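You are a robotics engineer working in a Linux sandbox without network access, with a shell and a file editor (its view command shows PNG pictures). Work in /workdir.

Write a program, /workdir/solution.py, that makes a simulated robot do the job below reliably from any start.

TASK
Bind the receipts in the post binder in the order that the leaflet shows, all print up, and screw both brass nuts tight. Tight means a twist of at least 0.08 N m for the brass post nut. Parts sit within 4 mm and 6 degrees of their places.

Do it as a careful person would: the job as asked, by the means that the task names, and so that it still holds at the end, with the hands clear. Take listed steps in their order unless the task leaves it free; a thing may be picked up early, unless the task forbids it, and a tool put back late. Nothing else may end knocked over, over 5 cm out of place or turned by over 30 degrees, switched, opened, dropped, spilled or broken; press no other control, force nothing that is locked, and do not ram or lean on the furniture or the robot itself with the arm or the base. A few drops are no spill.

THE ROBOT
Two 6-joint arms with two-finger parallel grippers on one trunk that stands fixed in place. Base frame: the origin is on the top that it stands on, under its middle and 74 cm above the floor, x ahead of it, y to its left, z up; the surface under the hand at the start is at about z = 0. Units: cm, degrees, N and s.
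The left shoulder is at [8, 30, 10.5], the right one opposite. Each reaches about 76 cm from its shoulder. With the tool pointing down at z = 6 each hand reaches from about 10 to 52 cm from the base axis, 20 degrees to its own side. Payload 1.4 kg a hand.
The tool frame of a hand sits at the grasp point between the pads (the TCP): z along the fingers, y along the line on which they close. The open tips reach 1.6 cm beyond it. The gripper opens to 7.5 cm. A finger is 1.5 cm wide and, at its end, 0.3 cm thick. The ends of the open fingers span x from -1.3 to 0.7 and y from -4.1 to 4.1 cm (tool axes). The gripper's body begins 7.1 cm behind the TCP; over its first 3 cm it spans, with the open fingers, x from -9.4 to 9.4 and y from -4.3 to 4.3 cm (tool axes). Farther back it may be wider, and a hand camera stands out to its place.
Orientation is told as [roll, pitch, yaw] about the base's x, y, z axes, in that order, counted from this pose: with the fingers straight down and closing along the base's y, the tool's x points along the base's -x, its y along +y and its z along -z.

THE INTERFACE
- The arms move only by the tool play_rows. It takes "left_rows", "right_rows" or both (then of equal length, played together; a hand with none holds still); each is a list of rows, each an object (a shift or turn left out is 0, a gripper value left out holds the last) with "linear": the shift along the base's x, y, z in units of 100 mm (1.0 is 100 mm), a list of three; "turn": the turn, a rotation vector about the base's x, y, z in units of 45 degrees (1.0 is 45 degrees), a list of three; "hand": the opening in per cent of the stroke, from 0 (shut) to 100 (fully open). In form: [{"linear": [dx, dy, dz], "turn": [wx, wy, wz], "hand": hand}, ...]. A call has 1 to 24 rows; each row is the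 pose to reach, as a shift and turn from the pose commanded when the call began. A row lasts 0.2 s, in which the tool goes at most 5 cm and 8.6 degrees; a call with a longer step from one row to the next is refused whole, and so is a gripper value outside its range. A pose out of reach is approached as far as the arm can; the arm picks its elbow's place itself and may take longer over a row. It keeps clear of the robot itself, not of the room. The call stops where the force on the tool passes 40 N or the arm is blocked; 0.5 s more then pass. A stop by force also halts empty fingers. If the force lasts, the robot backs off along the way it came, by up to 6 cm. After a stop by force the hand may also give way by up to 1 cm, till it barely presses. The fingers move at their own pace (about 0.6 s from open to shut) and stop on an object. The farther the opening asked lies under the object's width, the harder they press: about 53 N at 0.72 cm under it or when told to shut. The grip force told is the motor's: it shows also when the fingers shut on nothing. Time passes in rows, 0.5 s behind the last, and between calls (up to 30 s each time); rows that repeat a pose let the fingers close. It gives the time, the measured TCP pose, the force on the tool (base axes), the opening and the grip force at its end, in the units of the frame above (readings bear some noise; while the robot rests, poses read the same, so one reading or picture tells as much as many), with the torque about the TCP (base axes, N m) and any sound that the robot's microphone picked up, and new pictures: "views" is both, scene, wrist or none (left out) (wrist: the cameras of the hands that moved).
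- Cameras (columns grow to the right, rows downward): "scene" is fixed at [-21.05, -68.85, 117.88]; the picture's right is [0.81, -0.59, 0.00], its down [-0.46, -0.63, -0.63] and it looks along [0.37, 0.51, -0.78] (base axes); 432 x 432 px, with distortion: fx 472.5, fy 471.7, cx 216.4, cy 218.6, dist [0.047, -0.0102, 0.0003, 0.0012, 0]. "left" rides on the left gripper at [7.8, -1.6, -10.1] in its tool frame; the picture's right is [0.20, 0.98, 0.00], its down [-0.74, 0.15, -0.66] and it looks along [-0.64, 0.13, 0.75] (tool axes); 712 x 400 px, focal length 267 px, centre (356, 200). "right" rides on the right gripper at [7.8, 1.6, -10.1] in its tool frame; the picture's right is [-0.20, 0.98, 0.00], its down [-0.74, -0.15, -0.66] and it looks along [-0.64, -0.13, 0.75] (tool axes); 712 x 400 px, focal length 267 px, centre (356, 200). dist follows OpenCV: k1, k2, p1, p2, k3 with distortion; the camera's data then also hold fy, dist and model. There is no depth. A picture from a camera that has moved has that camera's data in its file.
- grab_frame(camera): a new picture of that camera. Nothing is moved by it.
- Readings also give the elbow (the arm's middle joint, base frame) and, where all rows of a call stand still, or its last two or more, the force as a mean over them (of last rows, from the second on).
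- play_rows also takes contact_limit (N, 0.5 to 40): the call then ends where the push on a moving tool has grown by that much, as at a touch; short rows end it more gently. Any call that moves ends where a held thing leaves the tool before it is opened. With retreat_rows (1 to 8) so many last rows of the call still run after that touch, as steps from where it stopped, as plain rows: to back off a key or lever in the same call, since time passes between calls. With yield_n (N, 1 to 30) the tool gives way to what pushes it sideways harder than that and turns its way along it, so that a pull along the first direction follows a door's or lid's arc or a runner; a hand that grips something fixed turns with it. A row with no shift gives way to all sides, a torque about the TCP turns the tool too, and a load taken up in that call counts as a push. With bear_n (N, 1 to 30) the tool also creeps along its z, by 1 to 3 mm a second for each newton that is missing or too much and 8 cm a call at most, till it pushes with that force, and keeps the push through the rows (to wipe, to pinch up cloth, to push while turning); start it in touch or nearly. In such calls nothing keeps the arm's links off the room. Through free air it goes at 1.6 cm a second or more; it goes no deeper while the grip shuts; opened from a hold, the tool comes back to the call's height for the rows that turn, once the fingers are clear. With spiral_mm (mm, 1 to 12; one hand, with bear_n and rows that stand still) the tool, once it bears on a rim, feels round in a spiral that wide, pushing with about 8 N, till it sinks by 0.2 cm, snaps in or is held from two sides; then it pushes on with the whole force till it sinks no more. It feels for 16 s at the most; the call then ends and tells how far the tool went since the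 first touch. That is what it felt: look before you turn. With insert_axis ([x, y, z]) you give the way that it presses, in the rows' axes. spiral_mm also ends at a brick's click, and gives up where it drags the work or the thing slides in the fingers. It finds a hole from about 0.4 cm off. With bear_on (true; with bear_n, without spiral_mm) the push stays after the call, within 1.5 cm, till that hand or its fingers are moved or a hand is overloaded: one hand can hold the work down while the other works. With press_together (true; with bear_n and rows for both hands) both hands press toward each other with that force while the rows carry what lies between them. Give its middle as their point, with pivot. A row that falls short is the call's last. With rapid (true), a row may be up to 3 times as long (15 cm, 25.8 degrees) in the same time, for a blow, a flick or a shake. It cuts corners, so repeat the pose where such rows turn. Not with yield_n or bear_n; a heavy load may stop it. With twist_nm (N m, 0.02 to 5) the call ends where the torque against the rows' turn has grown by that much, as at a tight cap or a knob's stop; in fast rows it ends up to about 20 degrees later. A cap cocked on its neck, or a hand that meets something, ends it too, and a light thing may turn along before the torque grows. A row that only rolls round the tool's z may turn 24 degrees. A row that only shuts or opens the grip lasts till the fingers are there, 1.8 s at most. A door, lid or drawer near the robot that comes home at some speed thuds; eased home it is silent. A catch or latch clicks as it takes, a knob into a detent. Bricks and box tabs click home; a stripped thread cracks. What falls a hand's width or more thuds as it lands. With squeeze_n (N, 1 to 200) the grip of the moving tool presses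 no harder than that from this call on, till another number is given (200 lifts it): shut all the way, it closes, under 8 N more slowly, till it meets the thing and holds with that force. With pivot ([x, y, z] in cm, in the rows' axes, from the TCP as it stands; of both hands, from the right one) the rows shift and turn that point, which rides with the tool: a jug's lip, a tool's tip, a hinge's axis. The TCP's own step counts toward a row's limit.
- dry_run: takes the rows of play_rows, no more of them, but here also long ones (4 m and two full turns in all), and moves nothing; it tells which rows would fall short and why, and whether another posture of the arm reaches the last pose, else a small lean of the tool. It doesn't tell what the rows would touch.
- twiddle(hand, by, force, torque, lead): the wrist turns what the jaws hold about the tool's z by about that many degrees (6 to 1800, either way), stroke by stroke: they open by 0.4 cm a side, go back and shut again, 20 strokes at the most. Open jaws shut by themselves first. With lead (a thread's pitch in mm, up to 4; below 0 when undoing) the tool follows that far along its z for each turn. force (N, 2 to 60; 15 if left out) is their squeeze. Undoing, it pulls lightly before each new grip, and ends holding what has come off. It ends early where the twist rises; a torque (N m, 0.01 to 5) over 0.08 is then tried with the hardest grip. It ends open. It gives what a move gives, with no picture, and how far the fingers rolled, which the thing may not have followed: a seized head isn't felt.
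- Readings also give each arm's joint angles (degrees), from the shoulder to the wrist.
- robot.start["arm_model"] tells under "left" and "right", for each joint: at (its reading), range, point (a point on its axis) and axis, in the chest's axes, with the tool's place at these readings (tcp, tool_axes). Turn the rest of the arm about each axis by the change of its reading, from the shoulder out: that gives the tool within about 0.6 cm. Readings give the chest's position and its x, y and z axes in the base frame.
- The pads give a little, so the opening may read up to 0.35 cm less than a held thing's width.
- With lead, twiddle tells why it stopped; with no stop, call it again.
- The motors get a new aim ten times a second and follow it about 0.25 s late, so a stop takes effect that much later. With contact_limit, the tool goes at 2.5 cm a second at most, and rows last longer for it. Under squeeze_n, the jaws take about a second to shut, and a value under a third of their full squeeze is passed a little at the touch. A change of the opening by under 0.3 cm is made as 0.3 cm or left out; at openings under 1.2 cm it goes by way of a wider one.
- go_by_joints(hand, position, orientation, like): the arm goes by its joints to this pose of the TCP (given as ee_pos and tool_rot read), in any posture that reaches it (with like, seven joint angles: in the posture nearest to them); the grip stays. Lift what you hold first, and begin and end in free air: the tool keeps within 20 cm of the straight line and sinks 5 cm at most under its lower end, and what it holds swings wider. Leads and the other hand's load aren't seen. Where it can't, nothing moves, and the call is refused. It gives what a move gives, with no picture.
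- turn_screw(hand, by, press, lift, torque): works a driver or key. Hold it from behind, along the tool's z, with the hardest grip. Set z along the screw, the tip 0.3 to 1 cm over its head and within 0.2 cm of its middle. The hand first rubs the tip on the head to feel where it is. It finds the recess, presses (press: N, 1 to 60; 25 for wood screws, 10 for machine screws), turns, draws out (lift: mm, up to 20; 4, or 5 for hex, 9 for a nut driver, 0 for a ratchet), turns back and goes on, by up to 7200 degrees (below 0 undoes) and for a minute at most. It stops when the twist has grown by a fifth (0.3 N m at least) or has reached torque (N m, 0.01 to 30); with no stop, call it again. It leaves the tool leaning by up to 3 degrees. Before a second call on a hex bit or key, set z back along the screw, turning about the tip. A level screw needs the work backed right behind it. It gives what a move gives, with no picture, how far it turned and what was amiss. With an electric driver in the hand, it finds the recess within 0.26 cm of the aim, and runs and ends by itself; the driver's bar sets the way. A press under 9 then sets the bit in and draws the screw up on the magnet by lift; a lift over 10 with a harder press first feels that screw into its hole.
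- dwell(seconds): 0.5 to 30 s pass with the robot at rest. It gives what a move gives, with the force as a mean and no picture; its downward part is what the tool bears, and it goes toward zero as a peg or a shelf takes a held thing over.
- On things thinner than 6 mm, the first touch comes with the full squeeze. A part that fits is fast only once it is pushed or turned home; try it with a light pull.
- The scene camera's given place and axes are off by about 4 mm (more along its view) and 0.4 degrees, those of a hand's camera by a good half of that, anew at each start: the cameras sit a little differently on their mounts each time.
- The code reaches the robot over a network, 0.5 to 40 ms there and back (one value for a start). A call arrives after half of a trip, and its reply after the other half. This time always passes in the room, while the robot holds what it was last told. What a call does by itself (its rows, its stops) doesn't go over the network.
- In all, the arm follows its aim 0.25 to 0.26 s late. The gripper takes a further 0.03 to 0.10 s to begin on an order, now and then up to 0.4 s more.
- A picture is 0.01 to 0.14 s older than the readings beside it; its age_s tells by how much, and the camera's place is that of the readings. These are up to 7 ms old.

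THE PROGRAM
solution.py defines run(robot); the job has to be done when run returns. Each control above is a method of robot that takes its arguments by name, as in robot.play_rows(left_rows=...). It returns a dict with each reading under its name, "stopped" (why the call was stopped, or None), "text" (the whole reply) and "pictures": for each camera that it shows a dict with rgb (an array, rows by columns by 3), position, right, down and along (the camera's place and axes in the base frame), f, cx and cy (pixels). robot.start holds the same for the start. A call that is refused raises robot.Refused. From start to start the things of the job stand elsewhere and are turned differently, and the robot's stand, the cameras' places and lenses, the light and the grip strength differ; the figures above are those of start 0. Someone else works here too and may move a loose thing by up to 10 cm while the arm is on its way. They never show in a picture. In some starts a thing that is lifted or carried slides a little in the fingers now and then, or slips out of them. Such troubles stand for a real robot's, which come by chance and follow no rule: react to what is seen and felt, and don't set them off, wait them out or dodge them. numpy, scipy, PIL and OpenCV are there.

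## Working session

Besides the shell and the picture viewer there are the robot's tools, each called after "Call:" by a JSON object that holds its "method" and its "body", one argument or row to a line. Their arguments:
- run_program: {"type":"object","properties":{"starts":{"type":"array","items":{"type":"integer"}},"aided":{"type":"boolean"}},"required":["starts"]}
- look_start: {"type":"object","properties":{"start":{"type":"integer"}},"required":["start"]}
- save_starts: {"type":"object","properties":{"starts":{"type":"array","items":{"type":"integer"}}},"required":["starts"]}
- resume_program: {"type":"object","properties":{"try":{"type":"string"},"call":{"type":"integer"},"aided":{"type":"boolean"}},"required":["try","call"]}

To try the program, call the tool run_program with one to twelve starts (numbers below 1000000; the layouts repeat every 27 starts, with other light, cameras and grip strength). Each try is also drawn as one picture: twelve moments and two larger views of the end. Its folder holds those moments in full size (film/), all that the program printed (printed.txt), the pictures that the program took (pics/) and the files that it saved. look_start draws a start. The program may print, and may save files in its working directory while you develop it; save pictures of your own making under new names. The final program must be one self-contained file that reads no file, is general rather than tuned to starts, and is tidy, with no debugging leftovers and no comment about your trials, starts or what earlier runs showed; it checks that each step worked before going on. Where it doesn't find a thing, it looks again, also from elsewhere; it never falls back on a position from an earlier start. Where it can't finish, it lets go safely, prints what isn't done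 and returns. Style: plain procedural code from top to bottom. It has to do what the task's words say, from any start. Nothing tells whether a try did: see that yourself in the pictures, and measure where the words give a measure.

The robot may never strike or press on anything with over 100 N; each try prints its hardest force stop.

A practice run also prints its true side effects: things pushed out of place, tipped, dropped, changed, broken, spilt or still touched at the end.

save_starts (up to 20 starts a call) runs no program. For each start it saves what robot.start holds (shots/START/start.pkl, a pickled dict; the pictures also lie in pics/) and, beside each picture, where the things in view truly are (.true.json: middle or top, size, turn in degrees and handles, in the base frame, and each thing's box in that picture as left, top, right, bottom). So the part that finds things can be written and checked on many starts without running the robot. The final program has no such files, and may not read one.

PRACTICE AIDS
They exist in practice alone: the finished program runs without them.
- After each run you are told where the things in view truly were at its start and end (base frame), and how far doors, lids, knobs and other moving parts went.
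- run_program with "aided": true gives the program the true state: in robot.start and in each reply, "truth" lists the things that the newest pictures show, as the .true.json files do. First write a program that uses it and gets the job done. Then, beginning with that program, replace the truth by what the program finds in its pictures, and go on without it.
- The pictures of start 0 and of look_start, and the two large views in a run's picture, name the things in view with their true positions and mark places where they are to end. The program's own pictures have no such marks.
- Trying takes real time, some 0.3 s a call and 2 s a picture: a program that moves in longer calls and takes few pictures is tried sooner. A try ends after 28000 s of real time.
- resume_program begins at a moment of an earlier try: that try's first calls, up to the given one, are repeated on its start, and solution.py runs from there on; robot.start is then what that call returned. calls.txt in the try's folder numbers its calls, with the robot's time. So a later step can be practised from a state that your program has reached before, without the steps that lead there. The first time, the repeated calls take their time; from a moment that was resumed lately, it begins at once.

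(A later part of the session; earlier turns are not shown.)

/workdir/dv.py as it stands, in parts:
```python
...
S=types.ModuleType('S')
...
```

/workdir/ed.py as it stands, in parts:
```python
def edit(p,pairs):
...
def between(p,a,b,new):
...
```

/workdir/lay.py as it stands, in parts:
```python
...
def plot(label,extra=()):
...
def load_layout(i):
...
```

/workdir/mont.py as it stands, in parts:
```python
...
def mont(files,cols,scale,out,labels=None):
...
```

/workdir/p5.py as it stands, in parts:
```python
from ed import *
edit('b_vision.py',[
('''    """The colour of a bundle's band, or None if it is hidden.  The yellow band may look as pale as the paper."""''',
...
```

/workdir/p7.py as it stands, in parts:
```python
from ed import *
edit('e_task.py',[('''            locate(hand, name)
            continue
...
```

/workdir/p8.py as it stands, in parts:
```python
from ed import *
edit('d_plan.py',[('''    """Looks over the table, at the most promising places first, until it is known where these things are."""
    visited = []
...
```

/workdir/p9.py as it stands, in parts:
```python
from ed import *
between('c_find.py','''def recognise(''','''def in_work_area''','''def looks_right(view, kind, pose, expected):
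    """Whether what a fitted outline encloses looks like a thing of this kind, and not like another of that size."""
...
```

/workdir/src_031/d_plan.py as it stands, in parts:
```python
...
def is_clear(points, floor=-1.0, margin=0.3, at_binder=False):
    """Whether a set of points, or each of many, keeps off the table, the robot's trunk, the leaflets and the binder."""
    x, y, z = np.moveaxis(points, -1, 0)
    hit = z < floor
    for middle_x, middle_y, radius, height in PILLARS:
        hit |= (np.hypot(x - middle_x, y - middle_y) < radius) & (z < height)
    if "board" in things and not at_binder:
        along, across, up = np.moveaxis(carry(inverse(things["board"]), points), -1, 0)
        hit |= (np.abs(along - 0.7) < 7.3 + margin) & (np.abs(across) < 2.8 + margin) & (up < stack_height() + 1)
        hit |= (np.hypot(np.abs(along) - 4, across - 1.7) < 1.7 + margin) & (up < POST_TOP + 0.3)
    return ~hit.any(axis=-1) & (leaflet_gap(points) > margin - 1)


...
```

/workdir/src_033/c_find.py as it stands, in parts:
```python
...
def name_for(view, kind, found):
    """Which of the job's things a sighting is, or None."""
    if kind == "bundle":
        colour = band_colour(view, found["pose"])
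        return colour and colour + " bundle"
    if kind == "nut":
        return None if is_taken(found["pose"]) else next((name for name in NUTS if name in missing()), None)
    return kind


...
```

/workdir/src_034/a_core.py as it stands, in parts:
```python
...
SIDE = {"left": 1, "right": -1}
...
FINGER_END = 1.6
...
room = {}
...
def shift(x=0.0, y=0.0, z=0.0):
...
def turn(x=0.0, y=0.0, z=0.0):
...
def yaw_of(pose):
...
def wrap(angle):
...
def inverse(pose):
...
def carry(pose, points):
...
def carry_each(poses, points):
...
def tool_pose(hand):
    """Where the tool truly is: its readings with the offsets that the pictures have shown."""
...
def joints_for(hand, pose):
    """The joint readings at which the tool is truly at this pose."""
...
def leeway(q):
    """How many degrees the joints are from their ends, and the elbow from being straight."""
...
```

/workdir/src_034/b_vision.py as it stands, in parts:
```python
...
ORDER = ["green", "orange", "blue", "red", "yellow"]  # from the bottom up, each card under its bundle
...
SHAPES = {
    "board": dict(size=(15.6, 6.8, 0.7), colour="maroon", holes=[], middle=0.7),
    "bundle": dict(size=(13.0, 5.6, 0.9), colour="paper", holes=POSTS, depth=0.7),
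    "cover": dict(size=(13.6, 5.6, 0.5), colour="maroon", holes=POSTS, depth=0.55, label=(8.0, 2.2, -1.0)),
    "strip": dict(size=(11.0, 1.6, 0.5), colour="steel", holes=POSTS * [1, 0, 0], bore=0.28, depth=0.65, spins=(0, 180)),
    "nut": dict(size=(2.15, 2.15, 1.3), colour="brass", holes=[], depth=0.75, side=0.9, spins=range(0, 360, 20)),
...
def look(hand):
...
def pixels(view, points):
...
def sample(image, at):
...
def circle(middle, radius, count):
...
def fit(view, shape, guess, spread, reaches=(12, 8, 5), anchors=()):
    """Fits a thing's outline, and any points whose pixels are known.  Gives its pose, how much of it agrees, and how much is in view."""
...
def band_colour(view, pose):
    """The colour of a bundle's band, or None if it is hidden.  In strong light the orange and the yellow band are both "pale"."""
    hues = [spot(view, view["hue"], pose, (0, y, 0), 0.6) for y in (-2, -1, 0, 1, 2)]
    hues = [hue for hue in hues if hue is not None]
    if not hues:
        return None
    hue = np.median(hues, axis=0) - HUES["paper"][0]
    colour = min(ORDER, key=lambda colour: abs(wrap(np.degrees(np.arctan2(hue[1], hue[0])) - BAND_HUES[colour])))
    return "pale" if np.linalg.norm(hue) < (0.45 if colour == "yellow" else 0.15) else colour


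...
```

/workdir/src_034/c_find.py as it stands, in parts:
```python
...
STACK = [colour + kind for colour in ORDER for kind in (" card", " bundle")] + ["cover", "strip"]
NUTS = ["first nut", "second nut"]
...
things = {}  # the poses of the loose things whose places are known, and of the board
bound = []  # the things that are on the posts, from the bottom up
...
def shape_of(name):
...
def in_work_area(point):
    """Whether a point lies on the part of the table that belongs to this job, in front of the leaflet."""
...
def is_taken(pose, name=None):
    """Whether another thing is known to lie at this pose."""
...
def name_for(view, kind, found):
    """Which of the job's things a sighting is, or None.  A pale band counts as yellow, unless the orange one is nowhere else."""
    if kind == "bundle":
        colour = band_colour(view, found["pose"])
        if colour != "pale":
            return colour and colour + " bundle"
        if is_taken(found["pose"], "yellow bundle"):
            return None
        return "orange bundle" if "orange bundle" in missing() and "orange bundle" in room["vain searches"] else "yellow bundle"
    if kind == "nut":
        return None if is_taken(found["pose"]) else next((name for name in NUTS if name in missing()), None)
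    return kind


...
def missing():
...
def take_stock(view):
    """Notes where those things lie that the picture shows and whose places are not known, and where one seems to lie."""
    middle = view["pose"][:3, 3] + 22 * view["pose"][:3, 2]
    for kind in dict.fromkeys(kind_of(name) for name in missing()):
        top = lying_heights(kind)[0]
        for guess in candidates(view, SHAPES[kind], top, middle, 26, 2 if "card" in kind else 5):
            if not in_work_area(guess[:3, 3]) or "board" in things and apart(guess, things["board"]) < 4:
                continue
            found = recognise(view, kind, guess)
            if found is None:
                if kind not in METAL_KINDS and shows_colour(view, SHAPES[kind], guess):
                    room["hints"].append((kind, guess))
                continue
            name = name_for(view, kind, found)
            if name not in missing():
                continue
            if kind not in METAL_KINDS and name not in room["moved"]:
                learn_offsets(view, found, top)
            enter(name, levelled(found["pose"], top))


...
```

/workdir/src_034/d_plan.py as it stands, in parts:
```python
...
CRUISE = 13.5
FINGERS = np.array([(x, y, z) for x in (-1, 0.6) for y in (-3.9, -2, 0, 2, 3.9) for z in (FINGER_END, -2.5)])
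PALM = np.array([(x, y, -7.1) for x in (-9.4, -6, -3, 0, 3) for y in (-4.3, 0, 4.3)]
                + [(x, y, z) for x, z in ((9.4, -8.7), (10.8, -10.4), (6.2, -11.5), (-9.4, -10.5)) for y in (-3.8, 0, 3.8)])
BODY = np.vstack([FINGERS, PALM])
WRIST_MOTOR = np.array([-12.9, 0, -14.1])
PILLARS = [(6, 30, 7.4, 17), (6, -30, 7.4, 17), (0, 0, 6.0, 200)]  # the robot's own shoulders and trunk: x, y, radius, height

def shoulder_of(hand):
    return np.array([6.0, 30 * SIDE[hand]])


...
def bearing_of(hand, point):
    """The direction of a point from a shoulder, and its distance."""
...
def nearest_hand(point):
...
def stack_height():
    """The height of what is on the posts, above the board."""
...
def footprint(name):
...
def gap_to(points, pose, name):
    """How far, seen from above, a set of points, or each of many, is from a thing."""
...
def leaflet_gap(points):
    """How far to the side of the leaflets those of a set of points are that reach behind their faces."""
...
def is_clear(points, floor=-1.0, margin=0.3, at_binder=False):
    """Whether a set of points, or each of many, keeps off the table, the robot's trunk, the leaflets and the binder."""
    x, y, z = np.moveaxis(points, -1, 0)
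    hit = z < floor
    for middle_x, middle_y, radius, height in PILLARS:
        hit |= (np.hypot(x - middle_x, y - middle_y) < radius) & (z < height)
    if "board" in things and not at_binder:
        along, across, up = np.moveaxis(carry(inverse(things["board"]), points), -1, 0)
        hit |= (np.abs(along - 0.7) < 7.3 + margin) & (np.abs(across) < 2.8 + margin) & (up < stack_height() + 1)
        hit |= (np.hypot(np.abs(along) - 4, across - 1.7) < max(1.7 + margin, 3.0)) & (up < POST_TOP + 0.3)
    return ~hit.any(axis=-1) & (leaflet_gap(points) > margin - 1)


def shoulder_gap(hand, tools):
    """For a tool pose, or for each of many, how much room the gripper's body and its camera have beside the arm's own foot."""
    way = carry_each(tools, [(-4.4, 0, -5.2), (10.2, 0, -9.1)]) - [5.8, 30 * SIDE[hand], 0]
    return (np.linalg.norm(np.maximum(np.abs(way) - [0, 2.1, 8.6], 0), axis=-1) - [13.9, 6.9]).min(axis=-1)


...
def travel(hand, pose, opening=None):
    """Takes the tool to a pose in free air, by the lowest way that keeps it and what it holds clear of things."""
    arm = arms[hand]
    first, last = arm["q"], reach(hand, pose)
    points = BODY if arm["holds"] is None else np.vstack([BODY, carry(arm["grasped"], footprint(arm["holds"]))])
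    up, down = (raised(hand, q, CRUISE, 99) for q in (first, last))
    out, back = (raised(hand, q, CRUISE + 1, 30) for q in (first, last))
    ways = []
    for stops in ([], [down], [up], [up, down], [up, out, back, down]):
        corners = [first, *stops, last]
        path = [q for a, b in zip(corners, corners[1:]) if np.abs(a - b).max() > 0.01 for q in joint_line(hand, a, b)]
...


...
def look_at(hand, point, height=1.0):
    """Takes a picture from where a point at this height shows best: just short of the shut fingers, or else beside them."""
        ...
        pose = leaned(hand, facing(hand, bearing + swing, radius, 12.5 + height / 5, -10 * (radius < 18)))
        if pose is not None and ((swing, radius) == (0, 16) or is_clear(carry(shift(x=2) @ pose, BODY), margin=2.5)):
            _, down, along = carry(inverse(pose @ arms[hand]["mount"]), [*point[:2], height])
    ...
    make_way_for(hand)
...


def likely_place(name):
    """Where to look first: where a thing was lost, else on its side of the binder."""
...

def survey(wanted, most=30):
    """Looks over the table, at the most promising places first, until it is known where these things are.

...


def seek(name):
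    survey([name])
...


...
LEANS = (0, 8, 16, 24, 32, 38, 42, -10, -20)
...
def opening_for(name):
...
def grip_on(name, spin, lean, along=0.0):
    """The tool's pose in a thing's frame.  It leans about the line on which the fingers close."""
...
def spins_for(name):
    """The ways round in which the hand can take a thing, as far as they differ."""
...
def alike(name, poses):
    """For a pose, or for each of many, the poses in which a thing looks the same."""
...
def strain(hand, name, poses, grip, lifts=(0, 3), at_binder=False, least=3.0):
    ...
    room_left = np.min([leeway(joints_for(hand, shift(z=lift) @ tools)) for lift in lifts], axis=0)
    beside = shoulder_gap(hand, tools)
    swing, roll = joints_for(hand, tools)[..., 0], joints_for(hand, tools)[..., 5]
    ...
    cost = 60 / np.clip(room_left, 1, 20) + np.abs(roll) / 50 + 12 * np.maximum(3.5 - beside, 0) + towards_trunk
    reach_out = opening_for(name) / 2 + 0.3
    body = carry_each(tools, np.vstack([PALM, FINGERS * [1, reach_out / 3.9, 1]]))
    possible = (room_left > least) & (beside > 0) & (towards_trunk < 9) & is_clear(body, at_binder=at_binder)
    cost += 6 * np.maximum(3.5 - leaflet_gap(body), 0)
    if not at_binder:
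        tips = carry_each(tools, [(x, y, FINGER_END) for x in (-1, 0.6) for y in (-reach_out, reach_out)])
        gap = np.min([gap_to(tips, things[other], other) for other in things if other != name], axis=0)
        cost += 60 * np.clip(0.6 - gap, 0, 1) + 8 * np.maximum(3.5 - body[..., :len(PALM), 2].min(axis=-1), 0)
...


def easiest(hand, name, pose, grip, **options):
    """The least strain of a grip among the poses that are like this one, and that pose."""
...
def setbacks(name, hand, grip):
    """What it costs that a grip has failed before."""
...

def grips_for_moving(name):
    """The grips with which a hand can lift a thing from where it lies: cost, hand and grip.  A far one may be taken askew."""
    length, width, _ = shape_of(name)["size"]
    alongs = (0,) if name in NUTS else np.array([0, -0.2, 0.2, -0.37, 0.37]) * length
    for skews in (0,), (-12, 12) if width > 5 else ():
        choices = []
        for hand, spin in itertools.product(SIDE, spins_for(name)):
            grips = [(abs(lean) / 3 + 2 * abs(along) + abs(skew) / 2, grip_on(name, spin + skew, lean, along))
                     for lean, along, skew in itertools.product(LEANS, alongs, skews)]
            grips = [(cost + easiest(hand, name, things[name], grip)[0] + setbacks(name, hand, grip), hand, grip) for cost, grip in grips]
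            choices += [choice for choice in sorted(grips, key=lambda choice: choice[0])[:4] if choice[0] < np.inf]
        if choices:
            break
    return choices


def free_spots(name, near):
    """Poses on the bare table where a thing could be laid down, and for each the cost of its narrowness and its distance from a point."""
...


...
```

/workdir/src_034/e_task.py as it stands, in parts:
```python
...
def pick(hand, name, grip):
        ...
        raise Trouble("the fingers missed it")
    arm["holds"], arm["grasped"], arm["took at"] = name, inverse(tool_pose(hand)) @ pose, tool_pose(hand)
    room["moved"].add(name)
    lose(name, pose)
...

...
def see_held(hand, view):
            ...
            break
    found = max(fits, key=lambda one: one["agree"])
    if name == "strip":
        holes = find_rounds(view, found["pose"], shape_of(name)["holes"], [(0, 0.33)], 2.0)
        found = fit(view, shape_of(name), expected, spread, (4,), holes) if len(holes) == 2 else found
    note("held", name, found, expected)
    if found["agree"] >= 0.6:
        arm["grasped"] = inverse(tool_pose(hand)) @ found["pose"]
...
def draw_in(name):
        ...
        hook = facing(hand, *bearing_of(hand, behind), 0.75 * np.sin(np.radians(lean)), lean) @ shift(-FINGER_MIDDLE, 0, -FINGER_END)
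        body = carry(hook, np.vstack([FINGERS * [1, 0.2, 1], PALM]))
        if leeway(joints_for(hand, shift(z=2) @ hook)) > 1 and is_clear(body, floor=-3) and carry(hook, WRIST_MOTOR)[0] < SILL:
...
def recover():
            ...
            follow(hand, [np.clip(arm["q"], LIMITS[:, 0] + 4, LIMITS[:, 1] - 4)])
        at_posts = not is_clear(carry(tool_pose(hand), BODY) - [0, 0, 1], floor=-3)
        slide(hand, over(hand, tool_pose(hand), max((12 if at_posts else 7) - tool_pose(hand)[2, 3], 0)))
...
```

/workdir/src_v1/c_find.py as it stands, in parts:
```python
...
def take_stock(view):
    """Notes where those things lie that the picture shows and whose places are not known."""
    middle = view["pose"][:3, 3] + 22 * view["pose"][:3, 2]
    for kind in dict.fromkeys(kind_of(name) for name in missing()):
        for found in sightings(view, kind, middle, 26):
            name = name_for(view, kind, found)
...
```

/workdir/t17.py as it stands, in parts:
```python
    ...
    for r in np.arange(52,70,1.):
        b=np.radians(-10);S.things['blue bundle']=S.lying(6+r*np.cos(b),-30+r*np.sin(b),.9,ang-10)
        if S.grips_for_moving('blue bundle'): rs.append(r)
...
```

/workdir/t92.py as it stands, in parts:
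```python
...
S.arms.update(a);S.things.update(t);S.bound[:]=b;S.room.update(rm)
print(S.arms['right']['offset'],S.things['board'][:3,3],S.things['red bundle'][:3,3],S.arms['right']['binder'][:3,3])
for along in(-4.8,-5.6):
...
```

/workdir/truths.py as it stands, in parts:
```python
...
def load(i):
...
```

```bash
cd /workdir && cat > p10.py <<'E'
from ed import *
edit('b_vision.py',[('''    """The colour of a bundle's band, or None if it is hidden.  In strong light the orange and the yellow band are both "pale"."""
''','''    """The colour of a bundle's band, or None if it is hidden.

    Strong light bleaches the tops of the orange and the yellow band alike.  Then the side tells, and without it the band is "pale"."""
'''),
('''    return "pale" if np.linalg.norm(hue) < (0.45 if colour == "yellow" else 0.15) else colour
''','''    if np.linalg.norm(hue) > (0.45 if colour == "yellow" else 0.15):
        return colour
    _, width, height = SHAPES["bundle"]["size"]
    eye = carry(inverse(pose), view["pose"][:3, 3])
    at = pixels(view, carry(pose, [(x, np.sign(eye[1]) * width / 2, -height / 2) for x in np.linspace(-1, 1, 5)]))[None]
    red, blue = np.median(sample(view["hue"], at)[0], axis=0)
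    rows = view["focal"] * height * (abs(eye[1]) - width / 2) / (eye @ eye)
    if rows < 1.8 or sample(view["clear"], at).min() < 0.99 or blue > -0.45:
        return "pale"
    return "orange" if red > 0.36 else "yellow"
''')])
edit('c_find.py',[('''    """Which of the job's things a sighting is, or None.  A pale band counts as yellow, unless the orange one is nowhere else."""
''','''    """Which of the job's things a sighting is, or None."""
'''),
('''        if colour != "pale":
            return colour and colour + " bundle"
        if is_taken(found["pose"], "yellow bundle"):
            return None
        return "orange bundle" if "orange bundle" in missing() and "orange bundle" in room["vain searches"] else "yellow bundle"
''','''        return colour + " bundle" if colour in ORDER else None
'''),
('''    """Notes where those things lie that the picture shows and whose places are not known, and where one seems to lie."""
''','''    """Notes where those things lie that the picture shows and whose places are not known.

    Where one seems to lie, it notes a hint: the kind, the place, and how far to the side of it to look."""
'''),
('''                    room["hints"].append((kind, guess))
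                continue
            name = name_for(view, kind, found)
''','''                    room["hints"].append((kind, guess[:3, 3], 0))
                continue
            name = name_for(view, kind, found)
            if name is None and kind == "bundle":
                room["hints"] += [(kind, found["pose"][:3, 3], aside) for aside in (0, -11, 11)]
''')])
edit('d_plan.py',[('''FINGERS = np.array([(x, y, z) for x in (-1, 0.6) for y in (-3.9, -2, 0, 2, 3.9) for z in (FINGER_END, -2.5)])
PALM = np.array([(x, y, -7.1) for x in (-9.4, -6, -3, 0, 3) for y in (-4.3, 0, 4.3)]
''','''# A finger flares towards its root.  Points on its outline: x, its thickness there, and z.
FINGER = [(0.6, 0.2, FINGER_END), (-1, 0.2, FINGER_END), (0.6, 1.3, -2.5), (-3.2, 1.3, -2), (-5.3, 1.7, -4), (-7.4, 2.1, -5.4), (-9.4, 2.3, -6.2)]
PALM = np.array([(x, y, -7.1) for x in (-9.4, -6, -3, 0, 3) for y in (-4.3, -2.1, 0, 2.1, 4.3)]
'''),
('''BODY = np.vstack([FINGERS, PALM])
''',''),
('''def shoulder_of(hand):
''','''def gripper(opening=7.5):
    """Points on the gripper and between its fingers, in the tool's frame."""
    return np.vstack([PALM, [(x, part * (opening / 2 + thickness), z) for x, thickness, z in FINGER for part in (-1, -0.5, 0, 0.5, 1)]])


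def shoulder_of(hand):
'''),
("< max(1.7 + margin, 3.0))","< 1.7 + margin)"),
('''def shoulder_gap(hand, tools):
    """For a tool pose, or for each of many, how much room the gripper's body and its camera have beside the arm's own foot."""
    way = carry_each(tools, [(-4.4, 0, -5.2), (10.2, 0, -9.1)]) - [5.8, 30 * SIDE[hand], 0]
    return (np.linalg.norm(np.maximum(np.abs(way) - [0, 2.1, 8.6], 0), axis=-1) - [13.9, 6.9]).min(axis=-1)
''','''def body_gap(hand, tools):
    """For a tool pose, or for each of many, how much room the gripper and its camera have beside the arm's foot and the trunk."""
    way = carry_each(tools, [(-4.4, 0, -5.2), (10.2, 0, -9.1)]) - [5.8, 30 * SIDE[hand], 0]
    to_foot = (np.linalg.norm(np.maximum(np.abs(way) - [0, 2.1, 8.6], 0), axis=-1) - [13.9, 6.9]).min(axis=-1)
    return np.minimum(to_foot, np.linalg.norm(tools[..., :2, :] @ [-2.9, 0, -7.1, 1], axis=-1) - 10.3)
'''),
('''    points = BODY if arm["holds"] is None else np.vstack([BODY, carry(arm["grasped"], footprint(arm["holds"]))])
''','''    points = gripper() if arm["holds"] is None else np.vstack([gripper(), carry(arm["grasped"], footprint(arm["holds"]))])
'''),
("is_clear(carry(shift(x=2) @ pose, BODY), margin=2.5)","is_clear(carry(shift(x=2) @ pose, gripper(0)), margin=2.5)"),
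("beside = shoulder_gap(hand, tools)","beside = body_gap(hand, tools)"),
('''    reach_out = opening_for(name) / 2 + 0.3
    body = carry_each(tools, np.vstack([PALM, FINGERS * [1, reach_out / 3.9, 1]]))
''','''    body = carry_each(tools, gripper(opening_for(name)))
'''),
('''        tips = carry_each(tools, [(x, y, FINGER_END) for x in (-1, 0.6) for y in (-reach_out, reach_out)])
''','''        tips = carry_each(tools, [(x, side * (opening_for(name) / 2 + 0.3), FINGER_END) for x in (-1, 0.6) for side in (-1, 1)])
'''),
])
between('d_plan.py','def survey(','def seek(','''def shows_place(view, place):
    """Whether a picture shows the table round a place from near by."""
    points = circle(np.array([*place, 1]), 5, 6)[0]
    return np.linalg.norm(view["pose"][:3, 3] - [*place, 1]) < 34 and sample(view["clear"], pixels(view, points)[None]).mean() > 0.8


def hinted_places(names):
    """The places at which a look may show one of these things better than an earlier picture did."""
    places = []
    for kind, point, aside in room["hints"]:
        if kind in map(kind_of, names) and all(gap_to(point[None], pose, name) > 0.5 for name, pose in things.items()):
            places.append(point[:2] + aside * turn(z=bearing_of(nearest_hand(point), point)[0])[:2, 1])
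    return places


def survey(wanted, most=30):
    """Looks over the table until it is known where these things are: first at promising places and at those not yet shown.

    After each search in vain, it looks from other places."""
    visited, views, stagger = [], [], np.array([(0, 0), (6, 6), (-6, -6)])[len(room["vain searches"]) % 3]
    for _ in range(most):
        sought = [name for name in missing() if name in wanted]
        places = [(np.array([x, room.get("middle", 0) + y]) + stagger, 0) for x in (16, 30, 45, 58) for y in range(-44, 45, 11)]
        places += [(place, 35) for place in hinted_places(sought)]
        places += [(room["lost at"][name], 50) for name in sought if name in room["lost at"]]
        choices = []
        for place, promise in places:
            if sought and (promise or in_work_area(place)) and all(np.linalg.norm(place - other) > 4.5 for other in visited):
                far = min(np.linalg.norm(place - likely_place(name)) for name in sought)
                choices.append((0.6 * far + 15 * sum(shows_place(view, place) for view in views) - promise, place))
        if not choices:
            return
        visited.append(min(choices, key=lambda choice: choice[0])[1])
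        room["hints"] = [hint for hint in room["hints"] if hint[2] or np.linalg.norm(hint[1][:2] - visited[-1]) > 5]
        views.append(look_at(nearest_hand(visited[-1]), visited[-1]))
        take_stock(views[-1])


''')
between('d_plan.py','def grips_for_moving(','def free_spots(','''def grips_for_moving(name):
    """The grips with which a hand can lift a thing from where it lies: cost, hand and grip.  At need, it is taken askew."""
    length, width, _ = shape_of(name)["size"]
    choices = []
    for skews, alongs in ((0,), (0, -0.2, 0.2, -0.37, 0.37)), ((0, -9, 9, -18, 18), (0, -0.3, 0.3, -0.42, 0.42)):
        ways = list(itertools.product(LEANS, np.array([0] if name in NUTS else alongs) * length, skews if width > 5 else [0]))
        for hand, spin in itertools.product(SIDE, spins_for(name)):
            grips = [(abs(lean) / 3 + 2 * abs(along) + abs(skew) / 2, grip_on(name, spin + skew, lean, along)) for lean, along, skew in ways]
            grips = [(cost + easiest(hand, name, things[name], grip)[0] + setbacks(name, hand, grip), hand, grip) for cost, grip in grips]
            choices += [choice for choice in sorted(grips, key=lambda choice: choice[0])[:4] if choice[0] < np.inf]
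        if any(cost < 40 for cost, _, _ in choices):
            break
    return choices


''')
edit('e_task.py',[('''    arm["holds"], arm["grasped"], arm["took at"] = name, inverse(tool_pose(hand)) @ pose, tool_pose(hand)
''','''    squared = pose @ shift(x=grip[0, 3]) @ turn(z=wrap(2 * yaw_of(grip)) / 2) @ shift(x=-grip[0, 3])  # by the fingers, if taken askew
    arm["holds"], arm["grasped"], arm["took at"] = name, inverse(tool_pose(hand)) @ squared, tool_pose(hand)
'''),
('''    found = max(fits, key=lambda one: one["agree"])
    if name == "strip":
''','''    found = max(fits, key=lambda one: one["agree"])
    if name in NUTS:
        fits.append(fit(view, shape_of(name), expected, spread, ()))
        found = max(fits, key=lambda one: one["agree"] - 0.3 * np.linalg.norm((one["pose"] - expected)[:3, 3]))
    if name == "strip":
'''),
("carry(hook, np.vstack([FINGERS * [1, 0.2, 1], PALM]))","carry(hook, gripper(0))"),
("carry(tool_pose(hand), BODY) - [0, 0, 1]","carry(tool_pose(hand), gripper()) - [0, 0, 1]"),
])
E
python p10.py && grep -n "BODY\|FINGERS\|shoulder_gap" src/*.py | head; sed -n '/^def pixels/,/^def likeness/p' src/b_vision.py; cat lay.py | cut -c1-200 | head -30
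```

```text
def pixels(view, points):
    local = carry(inverse(view["pose"]), points)
    return local[..., :2] / np.maximum(local[..., 2:], 1e-3) * view["focal"] + view["centre"]


def sample(image, at):
    grid = np.float32(np.clip(at, -9, 999)).reshape(-1, at.shape[-2], 2)
    values = cv2.remap(image, grid, None, cv2.INTER_LINEAR)
    return values.reshape(at.shape[:-1] + image.shape[2:])


def likeness(view, colour):
from dv import *
import truths
def nm(t):
    n=t['name'];return 'nut' if 'nut' in n else n.split()[0]+' bundle' if 'bundle' in n else 'board' if 'back' in n else 'cover' if 'front' in n else 'strip' if 'strip' in n else n.split()[0]+' card' 
COL=dict(green=(0,160,0),orange=(0,140,255),blue=(255,80,0),red=(0,0,255),yellow=(0,210,230),cover=(90,30,120),board=(90,30,120),strip=(120,120,120),first=(0,120,160),second=(0,120,160))
def px(p): return np.int32(np.c_[(80-p[...,1])*2.6,(70-p[...,0])*2.6]*8)
def plot(label,extra=()):
    im=np.full((200,416,3),255,np.uint8)
    for y in(30,-30):
        for r in(7,18,48): cv2.circle(im,tuple(px(np.array([[6,y]]))[0]),int(r*2.6*8),(200,200,200),1,cv2.LINE_AA,3)
    m=S.room['middle'];cv2.line(im,*map(tuple,px(np.array([[54.5,m-21],[54.5,m+21]]))),(0,0,0),2,cv2.LINE_AA,3)
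    for n,p in list(S.things.items())+list(extra):
        L,W,_=S.shape_of(n)['size'];P=S.carry(p,[(a*L/2,b*W/2,0) for a,b in((-1,-1),(1,-1),(1,1),(-1,1))]);c=COL[n.split()[0]]
        (cv2.fillPoly(im,[px(P)],c,cv2.LINE_AA,3) if 'bundle' not in n else cv2.polylines(im,[px(P)],True,c,2,cv2.LINE_AA,3))
        if L>5: cv2.circle(im,tuple(px(S.carry(p,[(4.5,1.7,0)]))[0]),16,(0,0,0),-1,cv2.LINE_AA,3)
    cv2.putText(im,label,(3,14),0,.5,(0,0,0),1);return im
def load_layout(i):
    S.start_arms(types.SimpleNamespace(start=pickle.load(open('/workdir/shots/0/start.pkl','rb'))));S.things.clear();S.bound.clear()
    f=f'/workdir/layouts/{i%27}.json';T=json.load(open(f)) if os.path.exists(f) else truths.load(i)
    b=[t for t in T if nm(t)=='board'];yb=b[0]['centre'][1] if b else Y[i]
    S.room.update({'moved':set(),'rests':[],'clutter':[],'failed':[],'middle':yb+.7,'hints':[],'lost at':{}});S.things['board']=S.lying(32.5,yb+.7,.7,-90)
    k=0
    for t in T:
        n=nm(t)
        if n=='nut': n=S.NUTS[k%2];k+=1
        if n and n!='board': S.things[n]=S.lying(*t['centre'][:2],t['foot_top_z'][1],t['yaw'])@S.shift(x=-.7*('card' in n))
    S.room['rests']={n:p for n,p in S.things.items() if 'card' in n or n in('cover','strip')}
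    return yb
Y={0:2.4,1:-2.6,2:-12.6,3:7.4,4:-12.6,5:27.4,6:17.4,7:17.4,8:-12.6,11:37.4,14:-22.6,17:37.4,21:-22.6,23:-22.6,25:12.4,9:2.4,12:-2.6,13:2.4,15:-7.6,16:-7.6,18:2.4,19:-2.6,20:-7.6,22:7.4,24:2.4,26:7.4,1
Y.update({9:7.4,13:7.4,18:7.4,24:7.4,10:7.4,3:12.4,15:-2.6,16:-2.6,20:-2.6,22:7.4,26:7.4})
```

```bash
cd /workdir && cat > p11.py <<'E'
from ed import *
edit('c_find.py',[('''    Where one seems to lie, it notes a hint: the kind, the place, and how far to the side of it to look."""
''','''    Where one seems to lie, it notes a hint: the kind, the point, the place to look at for it, and how promising that is."""
'''),
('''room["hints"].append((kind, guess[:3, 3], 0))''','''room["hints"].append((kind, guess[:3, 3], guess[:2, 3], 35))'''),
('''                room["hints"] += [(kind, found["pose"][:3, 3], aside) for aside in (0, -11, 11)]
''','''                point = found["pose"][:3, 3]
                across = turn(z=bearing_of(nearest_hand(point), point)[0])[:2, 1]
                room["hints"] += [(kind, point, point[:2] + aside * across, 60) for aside in (0, -11, 11)]
''')])
between('d_plan.py','def hinted_places(','def seek(','''def survey(wanted, most=30):
    """Looks over the table until it is known where these things are: first at promising places and at those not yet shown.

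    After each search in vain, it looks from other places."""
    visited, views, stagger = [], [], np.array([(0, 0), (6, 6), (-6, -6)])[len(room["vain searches"]) % 3]
    for _ in range(most):
        sought = [name for name in missing() if name in wanted]
        if not sought:
            return
        grid = [np.array([x, room.get("middle", 0) + y]) for x in (16, 30, 45, 58) for y in range(-44, 45, 11)]
        places = [(place, 0) for place in grid if in_work_area(place)]
        places += [(room["lost at"][name], 50) for name in sought if name in room["lost at"]]
        places += [(place, promise) for kind, point, place, promise in room["hints"] if kind in map(kind_of, sought)
                   and all(gap_to(point[None], pose, name) > 0.5 for name, pose in things.items())]
        choices = []
        for place, promise in places:
            if all(np.linalg.norm(place - other) > 4.5 for other in visited):
                far = min(np.linalg.norm(place - likely_place(name)) for name in sought)
                choices.append((0.6 * far + 15 * sum(shows_place(view, place) for view in views) - promise, place))
        if not choices:
            return
        visited.append(min(choices, key=lambda choice: choice[0])[1])
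        room["hints"] = [hint for hint in room["hints"] if np.linalg.norm(hint[2] - visited[-1]) > 4.5]
        views.append(look_at(nearest_hand(visited[-1]), visited[-1] + stagger))
        take_stock(views[-1])


''')
E
python p11.py; ls layouts | wc -l; python - <<'E'
import glob,shutil,os,re,json
for d in sorted(glob.glob('/workdir/runs/03[134]*')):
    s=int(d.split('start')[1])%27
    if not os.path.exists(f'/workdir/layouts/{s}.json') and os.path.exists(d+'/layout.json'): shutil.copy(d+'/layout.json',f'/workdir/layouts/{s}.json')
print(sorted((int(f[17:-5]),len([t for t in json.load(open(f)) if re.search('tab card|bundle|cover|strip|nut|back board',t['name'])])) for f in glob.glob('/workdir/layouts/*.json')))
E
(timeout 550 python t8.py $(seq 0 13) > t8a.out 2>&1 & timeout 550 python t8.py $(seq 14 26) > t8b.out 2>&1; wait); cat t8a.out t8b.out | cut -c1-200
```

```text
8
[(0, 15), (1, 15), (2, 15), (3, 15), (4, 15), (5, 15), (6, 15), (8, 15), (9, 15), (10, 15), (11, 15), (12, 15), (13, 15), (14, 15), (15, 15), (16, 15), (17, 15), (18, 15), (19, 15), (20, 15), (21, 15), (22, 15), (23, 15), (24, 15), (25, 15), (26, 15)]
0 2 Ln0 Rn0>RF8 Ln8 Rn-20>RF8 Ln0 NONE Ln8 Ln8 Ln0 Rn0>Ln8 Ln8 Rn16 Rn16 Rn0 | 3 5s
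1 -3 Ln-10>RF8 RF8 Ln8 Rn0>RF8 Ln8 RF-10>RF8 Ln8 Ln8 Ln0@2>RF8 RF8 Ln8 Rn8 Rn16 Rn-10 | 4 4s
2 -13 Ln0>RF0 Rn-10 Ln24 RF0 Ln24 Rn8>RF0 Ln24 RF-10 Ln24 RF0 Ln24 Rn0 Rn0 Rn0 | 2 8s
3 7 Ln0 Rn0>Ln0 Ln0 Ln0 Ln-10@3>Ln0 RF16 Ln0 RF16 Ln-10@3>Ln0 Rn8>Ln0 Ln0 Ln0 Rn24 Rn-10 | 4 6s
4 -13 Ln0>RF0 RF0 Ln24 Rn-10 RF0 RF0 Ln24 RF0 RF0 RF0 Ln24 Rn0 Rn0 Rn0 | 1 4s
5 27 Ln0 RF24>LF0 Ln8 Ln0 Ln0 Ln0 Ln0 LF0 Ln0 Ln0 Ln16 Ln0 Ln38>Ln0 Rn16>Ln0 | 3 5s
6 17 Ln0 Rn0>Ln8 Ln0 RF32@4>Ln0 Ln0 Rn-10@-3>Ln0 Ln0 LF0 Ln0 LF8 Ln8 Ln0 Rn32>Ln0 Ln0 | 4 5s
7 17 Ln0 Ln8 Ln0 LF0 Ln-20 RF0>Ln0 Ln0 Ln0 Ln0 Ln8 Ln8 Ln0 Ln0 Ln-10 | 1 2s
8 -13 Ln0>RF0 Rn-10 Ln24 RF0 RF-10 RF0 Ln24 RF-10 RF-10 Rn-10 Ln24 Rn0 Rn0 Rn0 | 1 5s
9 7 Ln0 RF16 Ln0 Ln0 Ln-20>Ln0 Rn16>Ln0 Ln0 Rn0>Ln0 Ln-10@3>Ln0 Rn0>Ln0 Ln0 Ln16 Ln0 Rn16 | 5 6s
10 7 Ln0 Rn0>Ln0 Ln0 Ln0 Ln0 RF16 Ln0 RF0@-2>Ln0 Ln-10>Ln0 Rn8>Ln0 Ln0 Ln8 Ln0 Rn24 | 4 7s
11 37 Ln0 LF0 Ln32>Ln0 Ln0 Ln0 Rn30@-6>LF0 Ln8 Ln0@5>Ln0 Ln0 Ln0 Ln36@-5>Ln0 Ln0 Ln0 Ln0 | 4 6s
12 -3 Ln-10@3>Ln8 RF8 Ln8 RF8 Ln8 RF0 Ln8 RF8 Ln-10>RF8 Rn0>RF8 Ln8 Ln16 Rn8 Rn0 | 3 3s
13 7 Ln-20>Ln0 Rn24@-3>Ln0 Ln0 Ln0 Ln0 Rn0>Ln0 Ln0 Ln0 Ln-10>Ln0 Ln24 Ln0 Ln0 Ln-10 Rn16 | 4 7s
14 -23 Rn0 RF0 Rn16 Rn0 Rn0 Rn0 Rn8 Rn-10 Rn0 Rn32@-6>Rn0 Ln24>RF0 Rn0 Rn0 Rn0 | 2 4s
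15 -3 Ln-10>Ln8 RF8 Ln8 Rn0>RF8 Ln8 RF8 Ln8 RF8 Ln-10>RF8 Rn0>RF8 Ln8 Rn8 Rn16 Rn24 | 4 6s
16 -3 Ln8 RF8 Ln8 Rn-10>RF8 RF8 RF8 Ln8 RF8 Ln0@2>RF8 Rn16>RF8 Ln8 Rn8 Rn8 Rn0 | 3 4s
17 37 Ln0 LF-20 Ln16 LF0 Ln0 LF0 Ln8 NONE Ln0 LF0 Ln32@-4>Ln0 Ln0 Ln0 Rn32>Ln0 | 2 6s
18 7 Ln0 Rn0>Ln0 Ln0 Rn0>Ln0 Ln-20>Ln0 RF16 Ln0 Ln0 Ln-20>Ln0 Ln24 Ln0 Ln0 Ln0 Rn-10 | 4 5s
19 -3 Ln8 Rn0>RF8 Ln8 Rn0>RF8 Ln-10@3>Ln8 Rn0>RF8 Ln8 RF0 Ln-10>Ln8 RF8 Ln8 Rn16 Rn8 Rn16 | 5 5s
20 -3 Ln8 RF0 Ln8 Rn0>RF8 Ln8 RF-20>RF8 Ln8 LF0>RF8 Ln8 Rn0>RF8 Ln8 Rn8 Rn8 Rn0 | 4 5s
21 -23 Rn0 Rn0 Rn16 RF-10 Rn0 RF0 Rn8 NONE Rn0 RF0 Ln8>RF0 Rn0 Rn24 Rn0 | 1 5s
22 7 Ln0 RF16 Ln0 Rn0>Ln0 Ln-20>Ln0 RF16 Ln0 Ln0 Ln-10>Ln0 RF16 Ln8 Ln8 Rn24 Rn16 | 3 5s
23 -23 Rn0 RF32>RF0 Ln16>RF0 Rn0 Rn0 Rn0 Rn8 Rn-10@5>Rn0 Rn0 Rn0 Ln8>RF0 Rn0 Rn0 Rn0 | 4 4s
24 7 Ln-20>Ln0 RF16 Ln0 Rn0>Ln8 Ln-20>Ln0 RF16 Ln0 Rn0>Ln0 Ln-10@5>Ln0 RF16 Ln0 Ln16 Rn0>Ln0 Rn-10 | 6 7s
25 12 Ln0 Rn0>Ln0 Ln0 Rn-10>Ln0 Ln-20@3>Ln0 Rn24>Ln0 Ln0 Ln0 Ln-10@5>Ln0 RF0>Ln0 Ln8 Ln0 Ln0 Ln0 | 6 8s
26 7 Ln0 RF16 Ln0 Ln8 Ln0 RF-20>Ln0 Ln0 Rn0>Ln0 Ln0 RF16 Ln8 Ln0 Rn0>Ln0 Ln-10 | 3 5s
```

```bash
cd /workdir && cat > t97.py <<'E'
from lay import *
import itertools
ims=[]
for i,n in((0,'blue bundle'),(17,'red bundle'),(21,'red bundle')):
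    load_layout(i);ims.append(plot(str(i)))
    for m in S.STACK[:S.STACK.index(n)]: del S.things[m];S.bound.append(m)
    print(i,S.things[n][:3,3],round(S.yaw_of(S.things[n])),S.things['board'][:3,3]);R=[]
    for h,spin,lean,al,sk in itertools.product(S.SIDE,(0,180),(0,5,10,16,24,32,38,42,-5,-10,-15,-20),(0,-3.9,3.9,-4.8,4.8,-5.5,5.5),(0,-9,9,-18,18)):
        t=S.things[n]@S.grip_on(n,spin+sk,lean,al);lee=min(S.leeway(S.joints_for(h,S.shift(z=z)@t)) for z in(0,3));g=S.body_gap(h,t)
        if lee<3 or g<0: continue
        b=S.carry(t,S.gripper());a,c,u=S.carry(S.inverse(S.things['board']),b).T
        post=np.where(u<S.POST_TOP+.3,np.hypot(abs(a)-4,c-1.7),9).min();stack=np.max([abs(a-.7)-7.3,abs(c)-2.8,u-S.stack_height()-.7],axis=0).min()
        pil=min(np.where(b[:,2]<hh,np.hypot(b[:,0]-x,b[:,1]-y)-r,9).min() for x,y,r,hh in S.PILLARS)
        R.append((min(post-2,stack-.3,pil,S.leaflet_gap(b)+.7),h,spin,lean,al,sk,'lee %.0f gap %.1f post %.1f stack %.1f pillar %.1f leaf %.1f'%(lee,g,post,stack,pil,S.leaflet_gap(b))))
    for r in sorted(R,reverse=True)[:7]: print('  %.2f'%r[0],*r[1:])
mont(ims,3,1,'v/a.png')
E
python t97.py | cut -c1-170
```

```text
0 [ 61.9 -27.4   0.9] 103 [32.5  3.1  0.7]
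  -0.29 right 180 42 -5.5 18 lee 4 gap 42.7 post 9.0 stack 16.2 pillar 39.0 leaf -1.0
  -0.97 right 180 42 -4.8 18 lee 4 gap 42.5 post 9.0 stack 16.1 pillar 39.0 leaf -1.7
  -1.85 right 180 42 -3.9 18 lee 4 gap 42.3 post 9.0 stack 15.9 pillar 39.0 leaf -2.5
  -5.65 right 180 42 0 18 lee 4 gap 41.5 post 9.0 stack 15.0 pillar 39.2 leaf -6.3
17 [18.8 30.   0.9] -8 [32.5 38.1  0.7]
  -0.03 left 0 -5 5.5 -18 lee 27 gap 3.7 post 3.0 stack 0.3 pillar 0.3 leaf inf
  -0.24 left 0 -10 4.8 -9 lee 23 gap 3.7 post 1.9 stack 0.1 pillar 0.9 leaf inf
  -0.24 left 0 -10 4.8 -18 lee 23 gap 4.1 post 3.2 stack 0.1 pillar 0.6 leaf inf
  -0.24 left 0 -10 3.9 -9 lee 23 gap 2.8 post 1.9 stack 0.1 pillar -0.0 leaf inf
  -0.26 left 0 -5 5.5 -9 lee 26 gap 3.1 post 1.7 stack 0.5 pillar 0.4 leaf inf
  -0.27 left 0 -10 3.9 -18 lee 23 gap 3.3 post 3.4 stack 0.1 pillar -0.3 leaf inf
  -0.27 left 0 -10 5.5 -9 lee 23 gap 4.3 post 1.7 stack 0.1 pillar 1.6 leaf inf
21 [ 19.2 -29.4   0.9] 168 [ 32.5 -21.9   0.7]
  0.12 right 180 -5 -4.8 -18 lee 27 gap 3.8 post 3.4 stack 0.4 pillar 0.1 leaf inf
  -0.07 right 180 -5 -5.5 -9 lee 26 gap 3.6 post 2.0 stack 0.2 pillar 0.6 leaf inf
  -0.11 right 180 -5 -4.8 -9 lee 26 gap 3.0 post 2.1 stack 0.5 pillar -0.1 leaf inf
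  -0.24 right 180 -10 -3.9 -9 lee 23 gap 3.4 post 2.3 stack 0.1 pillar 0.1 leaf inf
  -0.24 right 180 -10 -3.9 -18 lee 23 gap 4.0 post 3.6 stack 0.1 pillar 0.2 leaf inf
  -0.24 right 180 -10 -4.8 -9 lee 23 gap 4.2 post 2.1 stack 0.1 pillar 1.0 leaf inf
  -0.24 right 180 -10 -4.8 -18 lee 23 gap 4.8 post 3.6 stack 0.1 pillar 1.0 leaf inf
```

View /workdir/v/a.png

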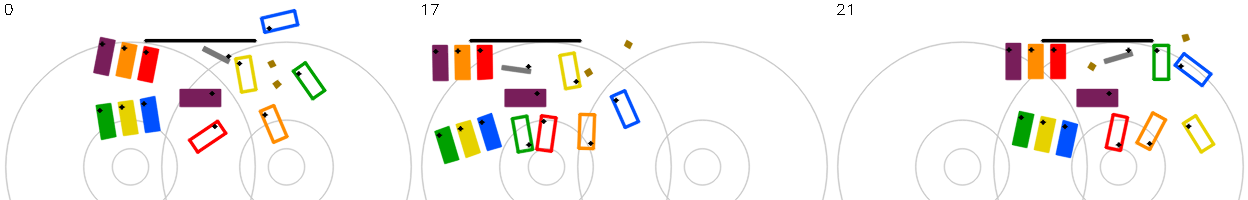

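```bash
cd /workdir && for d in runs/0*_start{44,71,233}; do [ -f $d/notes.txt ] && { echo $d; grep -A4 "== relay red bundle" $d/notes.txt | sed 's/  */ /g' | cut -c1-170 | head -12; }; done; grep -n "is_clear(" src/*.py | cut -c1-170
```

```text
runs/018_start44
[259 539s] == relay red bundle left straight lean -10 along 5 [22. 19.29 0.9 ] [ 0. 0. -40.] from [19.21 29.54 0.9 ] [ 0. 0. -11.11]
[263 550s] close red bundle [-0.56 0.6 -0.02] [0. 0. 0.39] T[18.8, 30.0] y-8.0 t0 z[0.0, 0.9]
[267 559s] gripped [-0.17 -0.32 0.31] F [2.2, -1.8, 6.5] T [0.02, 0.02, -0.04] w 0.0 g 44.1
[267 559s] TROUBLE red bundle the fingers missed it
[269 561s] == relay red bundle left straight lean -20 along 3 [18. 29.29 0.9 ] [ -0. -0. -100.] from [18.78 30.24 0.88] [ 0. 0. -10.72]
[272 566s] close red bundle [-0.68 1.06 0.01] [0. 0. 5.33] T[18.4, 31.3] y-3.0 t0 z[0.0, 0.9]
[272 566s] TROUBLE red bundle another grip is needed
[275 569s] == relay red bundle left straight lean -20 along 3 [18. 31.29 0.9 ] [ 0. 0. 100.] from [18.31 31.4 0.89] [ 0. 0. -5.39]
[278 574s] close red bundle [ 0.01 -0.05 0.03] [0. 0. 0.19] T[18.4, 31.3] y-3.0 t0 z[0.0, 0.9]
[280 578s] gripped [-0.05 0.04 0.01] F [0.6, 1.0, 3.6] T [-0.19, 0.0, 0.01] w 5.49 g 58.4
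[282 580s] held red bundle ag 0.35 seen 0.54 d [0.06 0.28 0.44] [-1.29 -0.23 1. ] T[18.1, 32.2] y-15.0 t1 z[4.4, 5.5] 
[286 589s] == plan red bundle left flip lean -0 along 0 [0. 0. 4.4] [ 0. -0. -0.] from [18. 31.29 0.9 ] [ 0. 0. 100.]
runs/021_start44
runs/022_start44
runs/023_start44
runs/031_start71
[283 556s] == relay red bundle left straight lean -20 along 3 [20. 21.92 0.9 ] [ 0. 0. -80.] from [17.97 28.99 0.93] [ 0. 0. -6.64] 0
[286 561s] close red bundle [ 0.38 0.23 -0.03] [ 0. 0. -0.11] T[18.8, 30.0] y-8.0 t0 z[0.0, 0.9]
[289 569s] gripped [0.76 0.12 1.46] F [-3.3, -8.1, 30.2] T [1.23, -3.33, -1.06] w 7.43 g 0.1
[289 569s] TROUBLE red bundle the fingers do not get down beside it
[294 576s] == relay red bundle left straight lean -20 along 5 [20. 21.92 0.9 ] [ 0. 0. -80.] from [17.96 28.9 0.94] [ 0. 0. -6.59] 0
[297 580s] close red bundle [ 0.36 0.28 -0.03] [ 0. 0. -0.01] T[18.8, 30.0] y-8.0 t0 z[0.0, 0.9]
[300 588s] gripped [-0.09 -0.2 0.76] F [1.4, -4.4, 15.5] T [0.54, -0.64, -0.53] w 7.45 g 0.1
[300 588s] TROUBLE red bundle the fingers do not get down beside it
[305 596s] == relay red bundle left straight lean -20 along 3 [20. 21.92 0.9 ] [ 0. 0. -80.] from [18.01 29.01 0.94] [ 0. 0. -6.54] 0
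[308 600s] close red bundle [ 0.34 0.28 -0.05] [ 0. 0. -0.15] T[18.8, 30.0] y-8.0 t0 z[0.0, 0.9]
[308 600s] TROUBLE red bundle another grip is needed
[313 606s] == relay red bundle left straight lean -20 along 5 [20. 21.92 0.9 ] [ 0. 0. -80.] from [17.94 28.97 0.92] [ 0. 0. -6.53] 0
runs/033_start233
[253 486s] == relay red bundle left straight lean -20 along 3 [20. 23. 0.9] [ 0. 0. -80.] from [18.46 28.02 0.92] [ 0. 0. -1.68] 0
[256 490s] close red bundle [ 0.01 0.33 -0.02] [0. 0. 0.07] T[18.8, 29.1] y-2.0 t0 z[0.0, 0.9]
[260 500s] gripped [0.07 0.25 0.3 ] F [2.3, -1.6, 9.1] T [0.13, -0.14, -0.07] w 5.49 g 58.3
[262 501s] held red bundle ag 0.26 seen 0.66 d [0.8 0.34 0.21] [-0.9 1.51 -1.93] T[18.4, 29.7] y-16.0 t2 z[3.6, 4.7] 
[266 510s] == plan red bundle left straight lean 0 along -0 [ 0. -0. 4.4] [ 0. -0. -0.] from [20. 23. 0.9] [ 0. 0. -80.]
src/d_plan.py:64:def is_clear(points, floor=-1.0, margin=0.3, at_binder=False):
src/d_plan.py:118:        ways.append((sum(not is_clear(carry(forward(hand, q + arm["offset"]), points), floor=2.8, margin=2.5) for q in path[1:-2]), path))
src/d_plan.py:142:        if pose is not None and ((swing, radius) == (0, 16) or is_clear(carry(shift(x=2) @ pose, gripper(0)), margin=2.5)):
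src/d_plan.py:232:    possible = (room_left > least) & (beside > 0) & (towards_trunk < 9) & is_clear(body, at_binder=at_binder)
src/d_plan.py:303:    free = is_clear(points) & (gap > 1.4) & (points[..., 0].min(axis=-1) > 9) & (points[..., 0].max(axis=-1) < LEAFLET_FOOT - 2)
src/e_task.py:159:        if leeway(joints_for(hand, shift(z=2) @ hook)) > 1 and is_clear(body, floor=-3) and carry(hook, WRIST_MOTOR)[0] < SILL:
src/e_task.py:564:        at_posts = not is_clear(carry(tool_pose(hand), gripper()) - [0, 0, 1], floor=-3)
```

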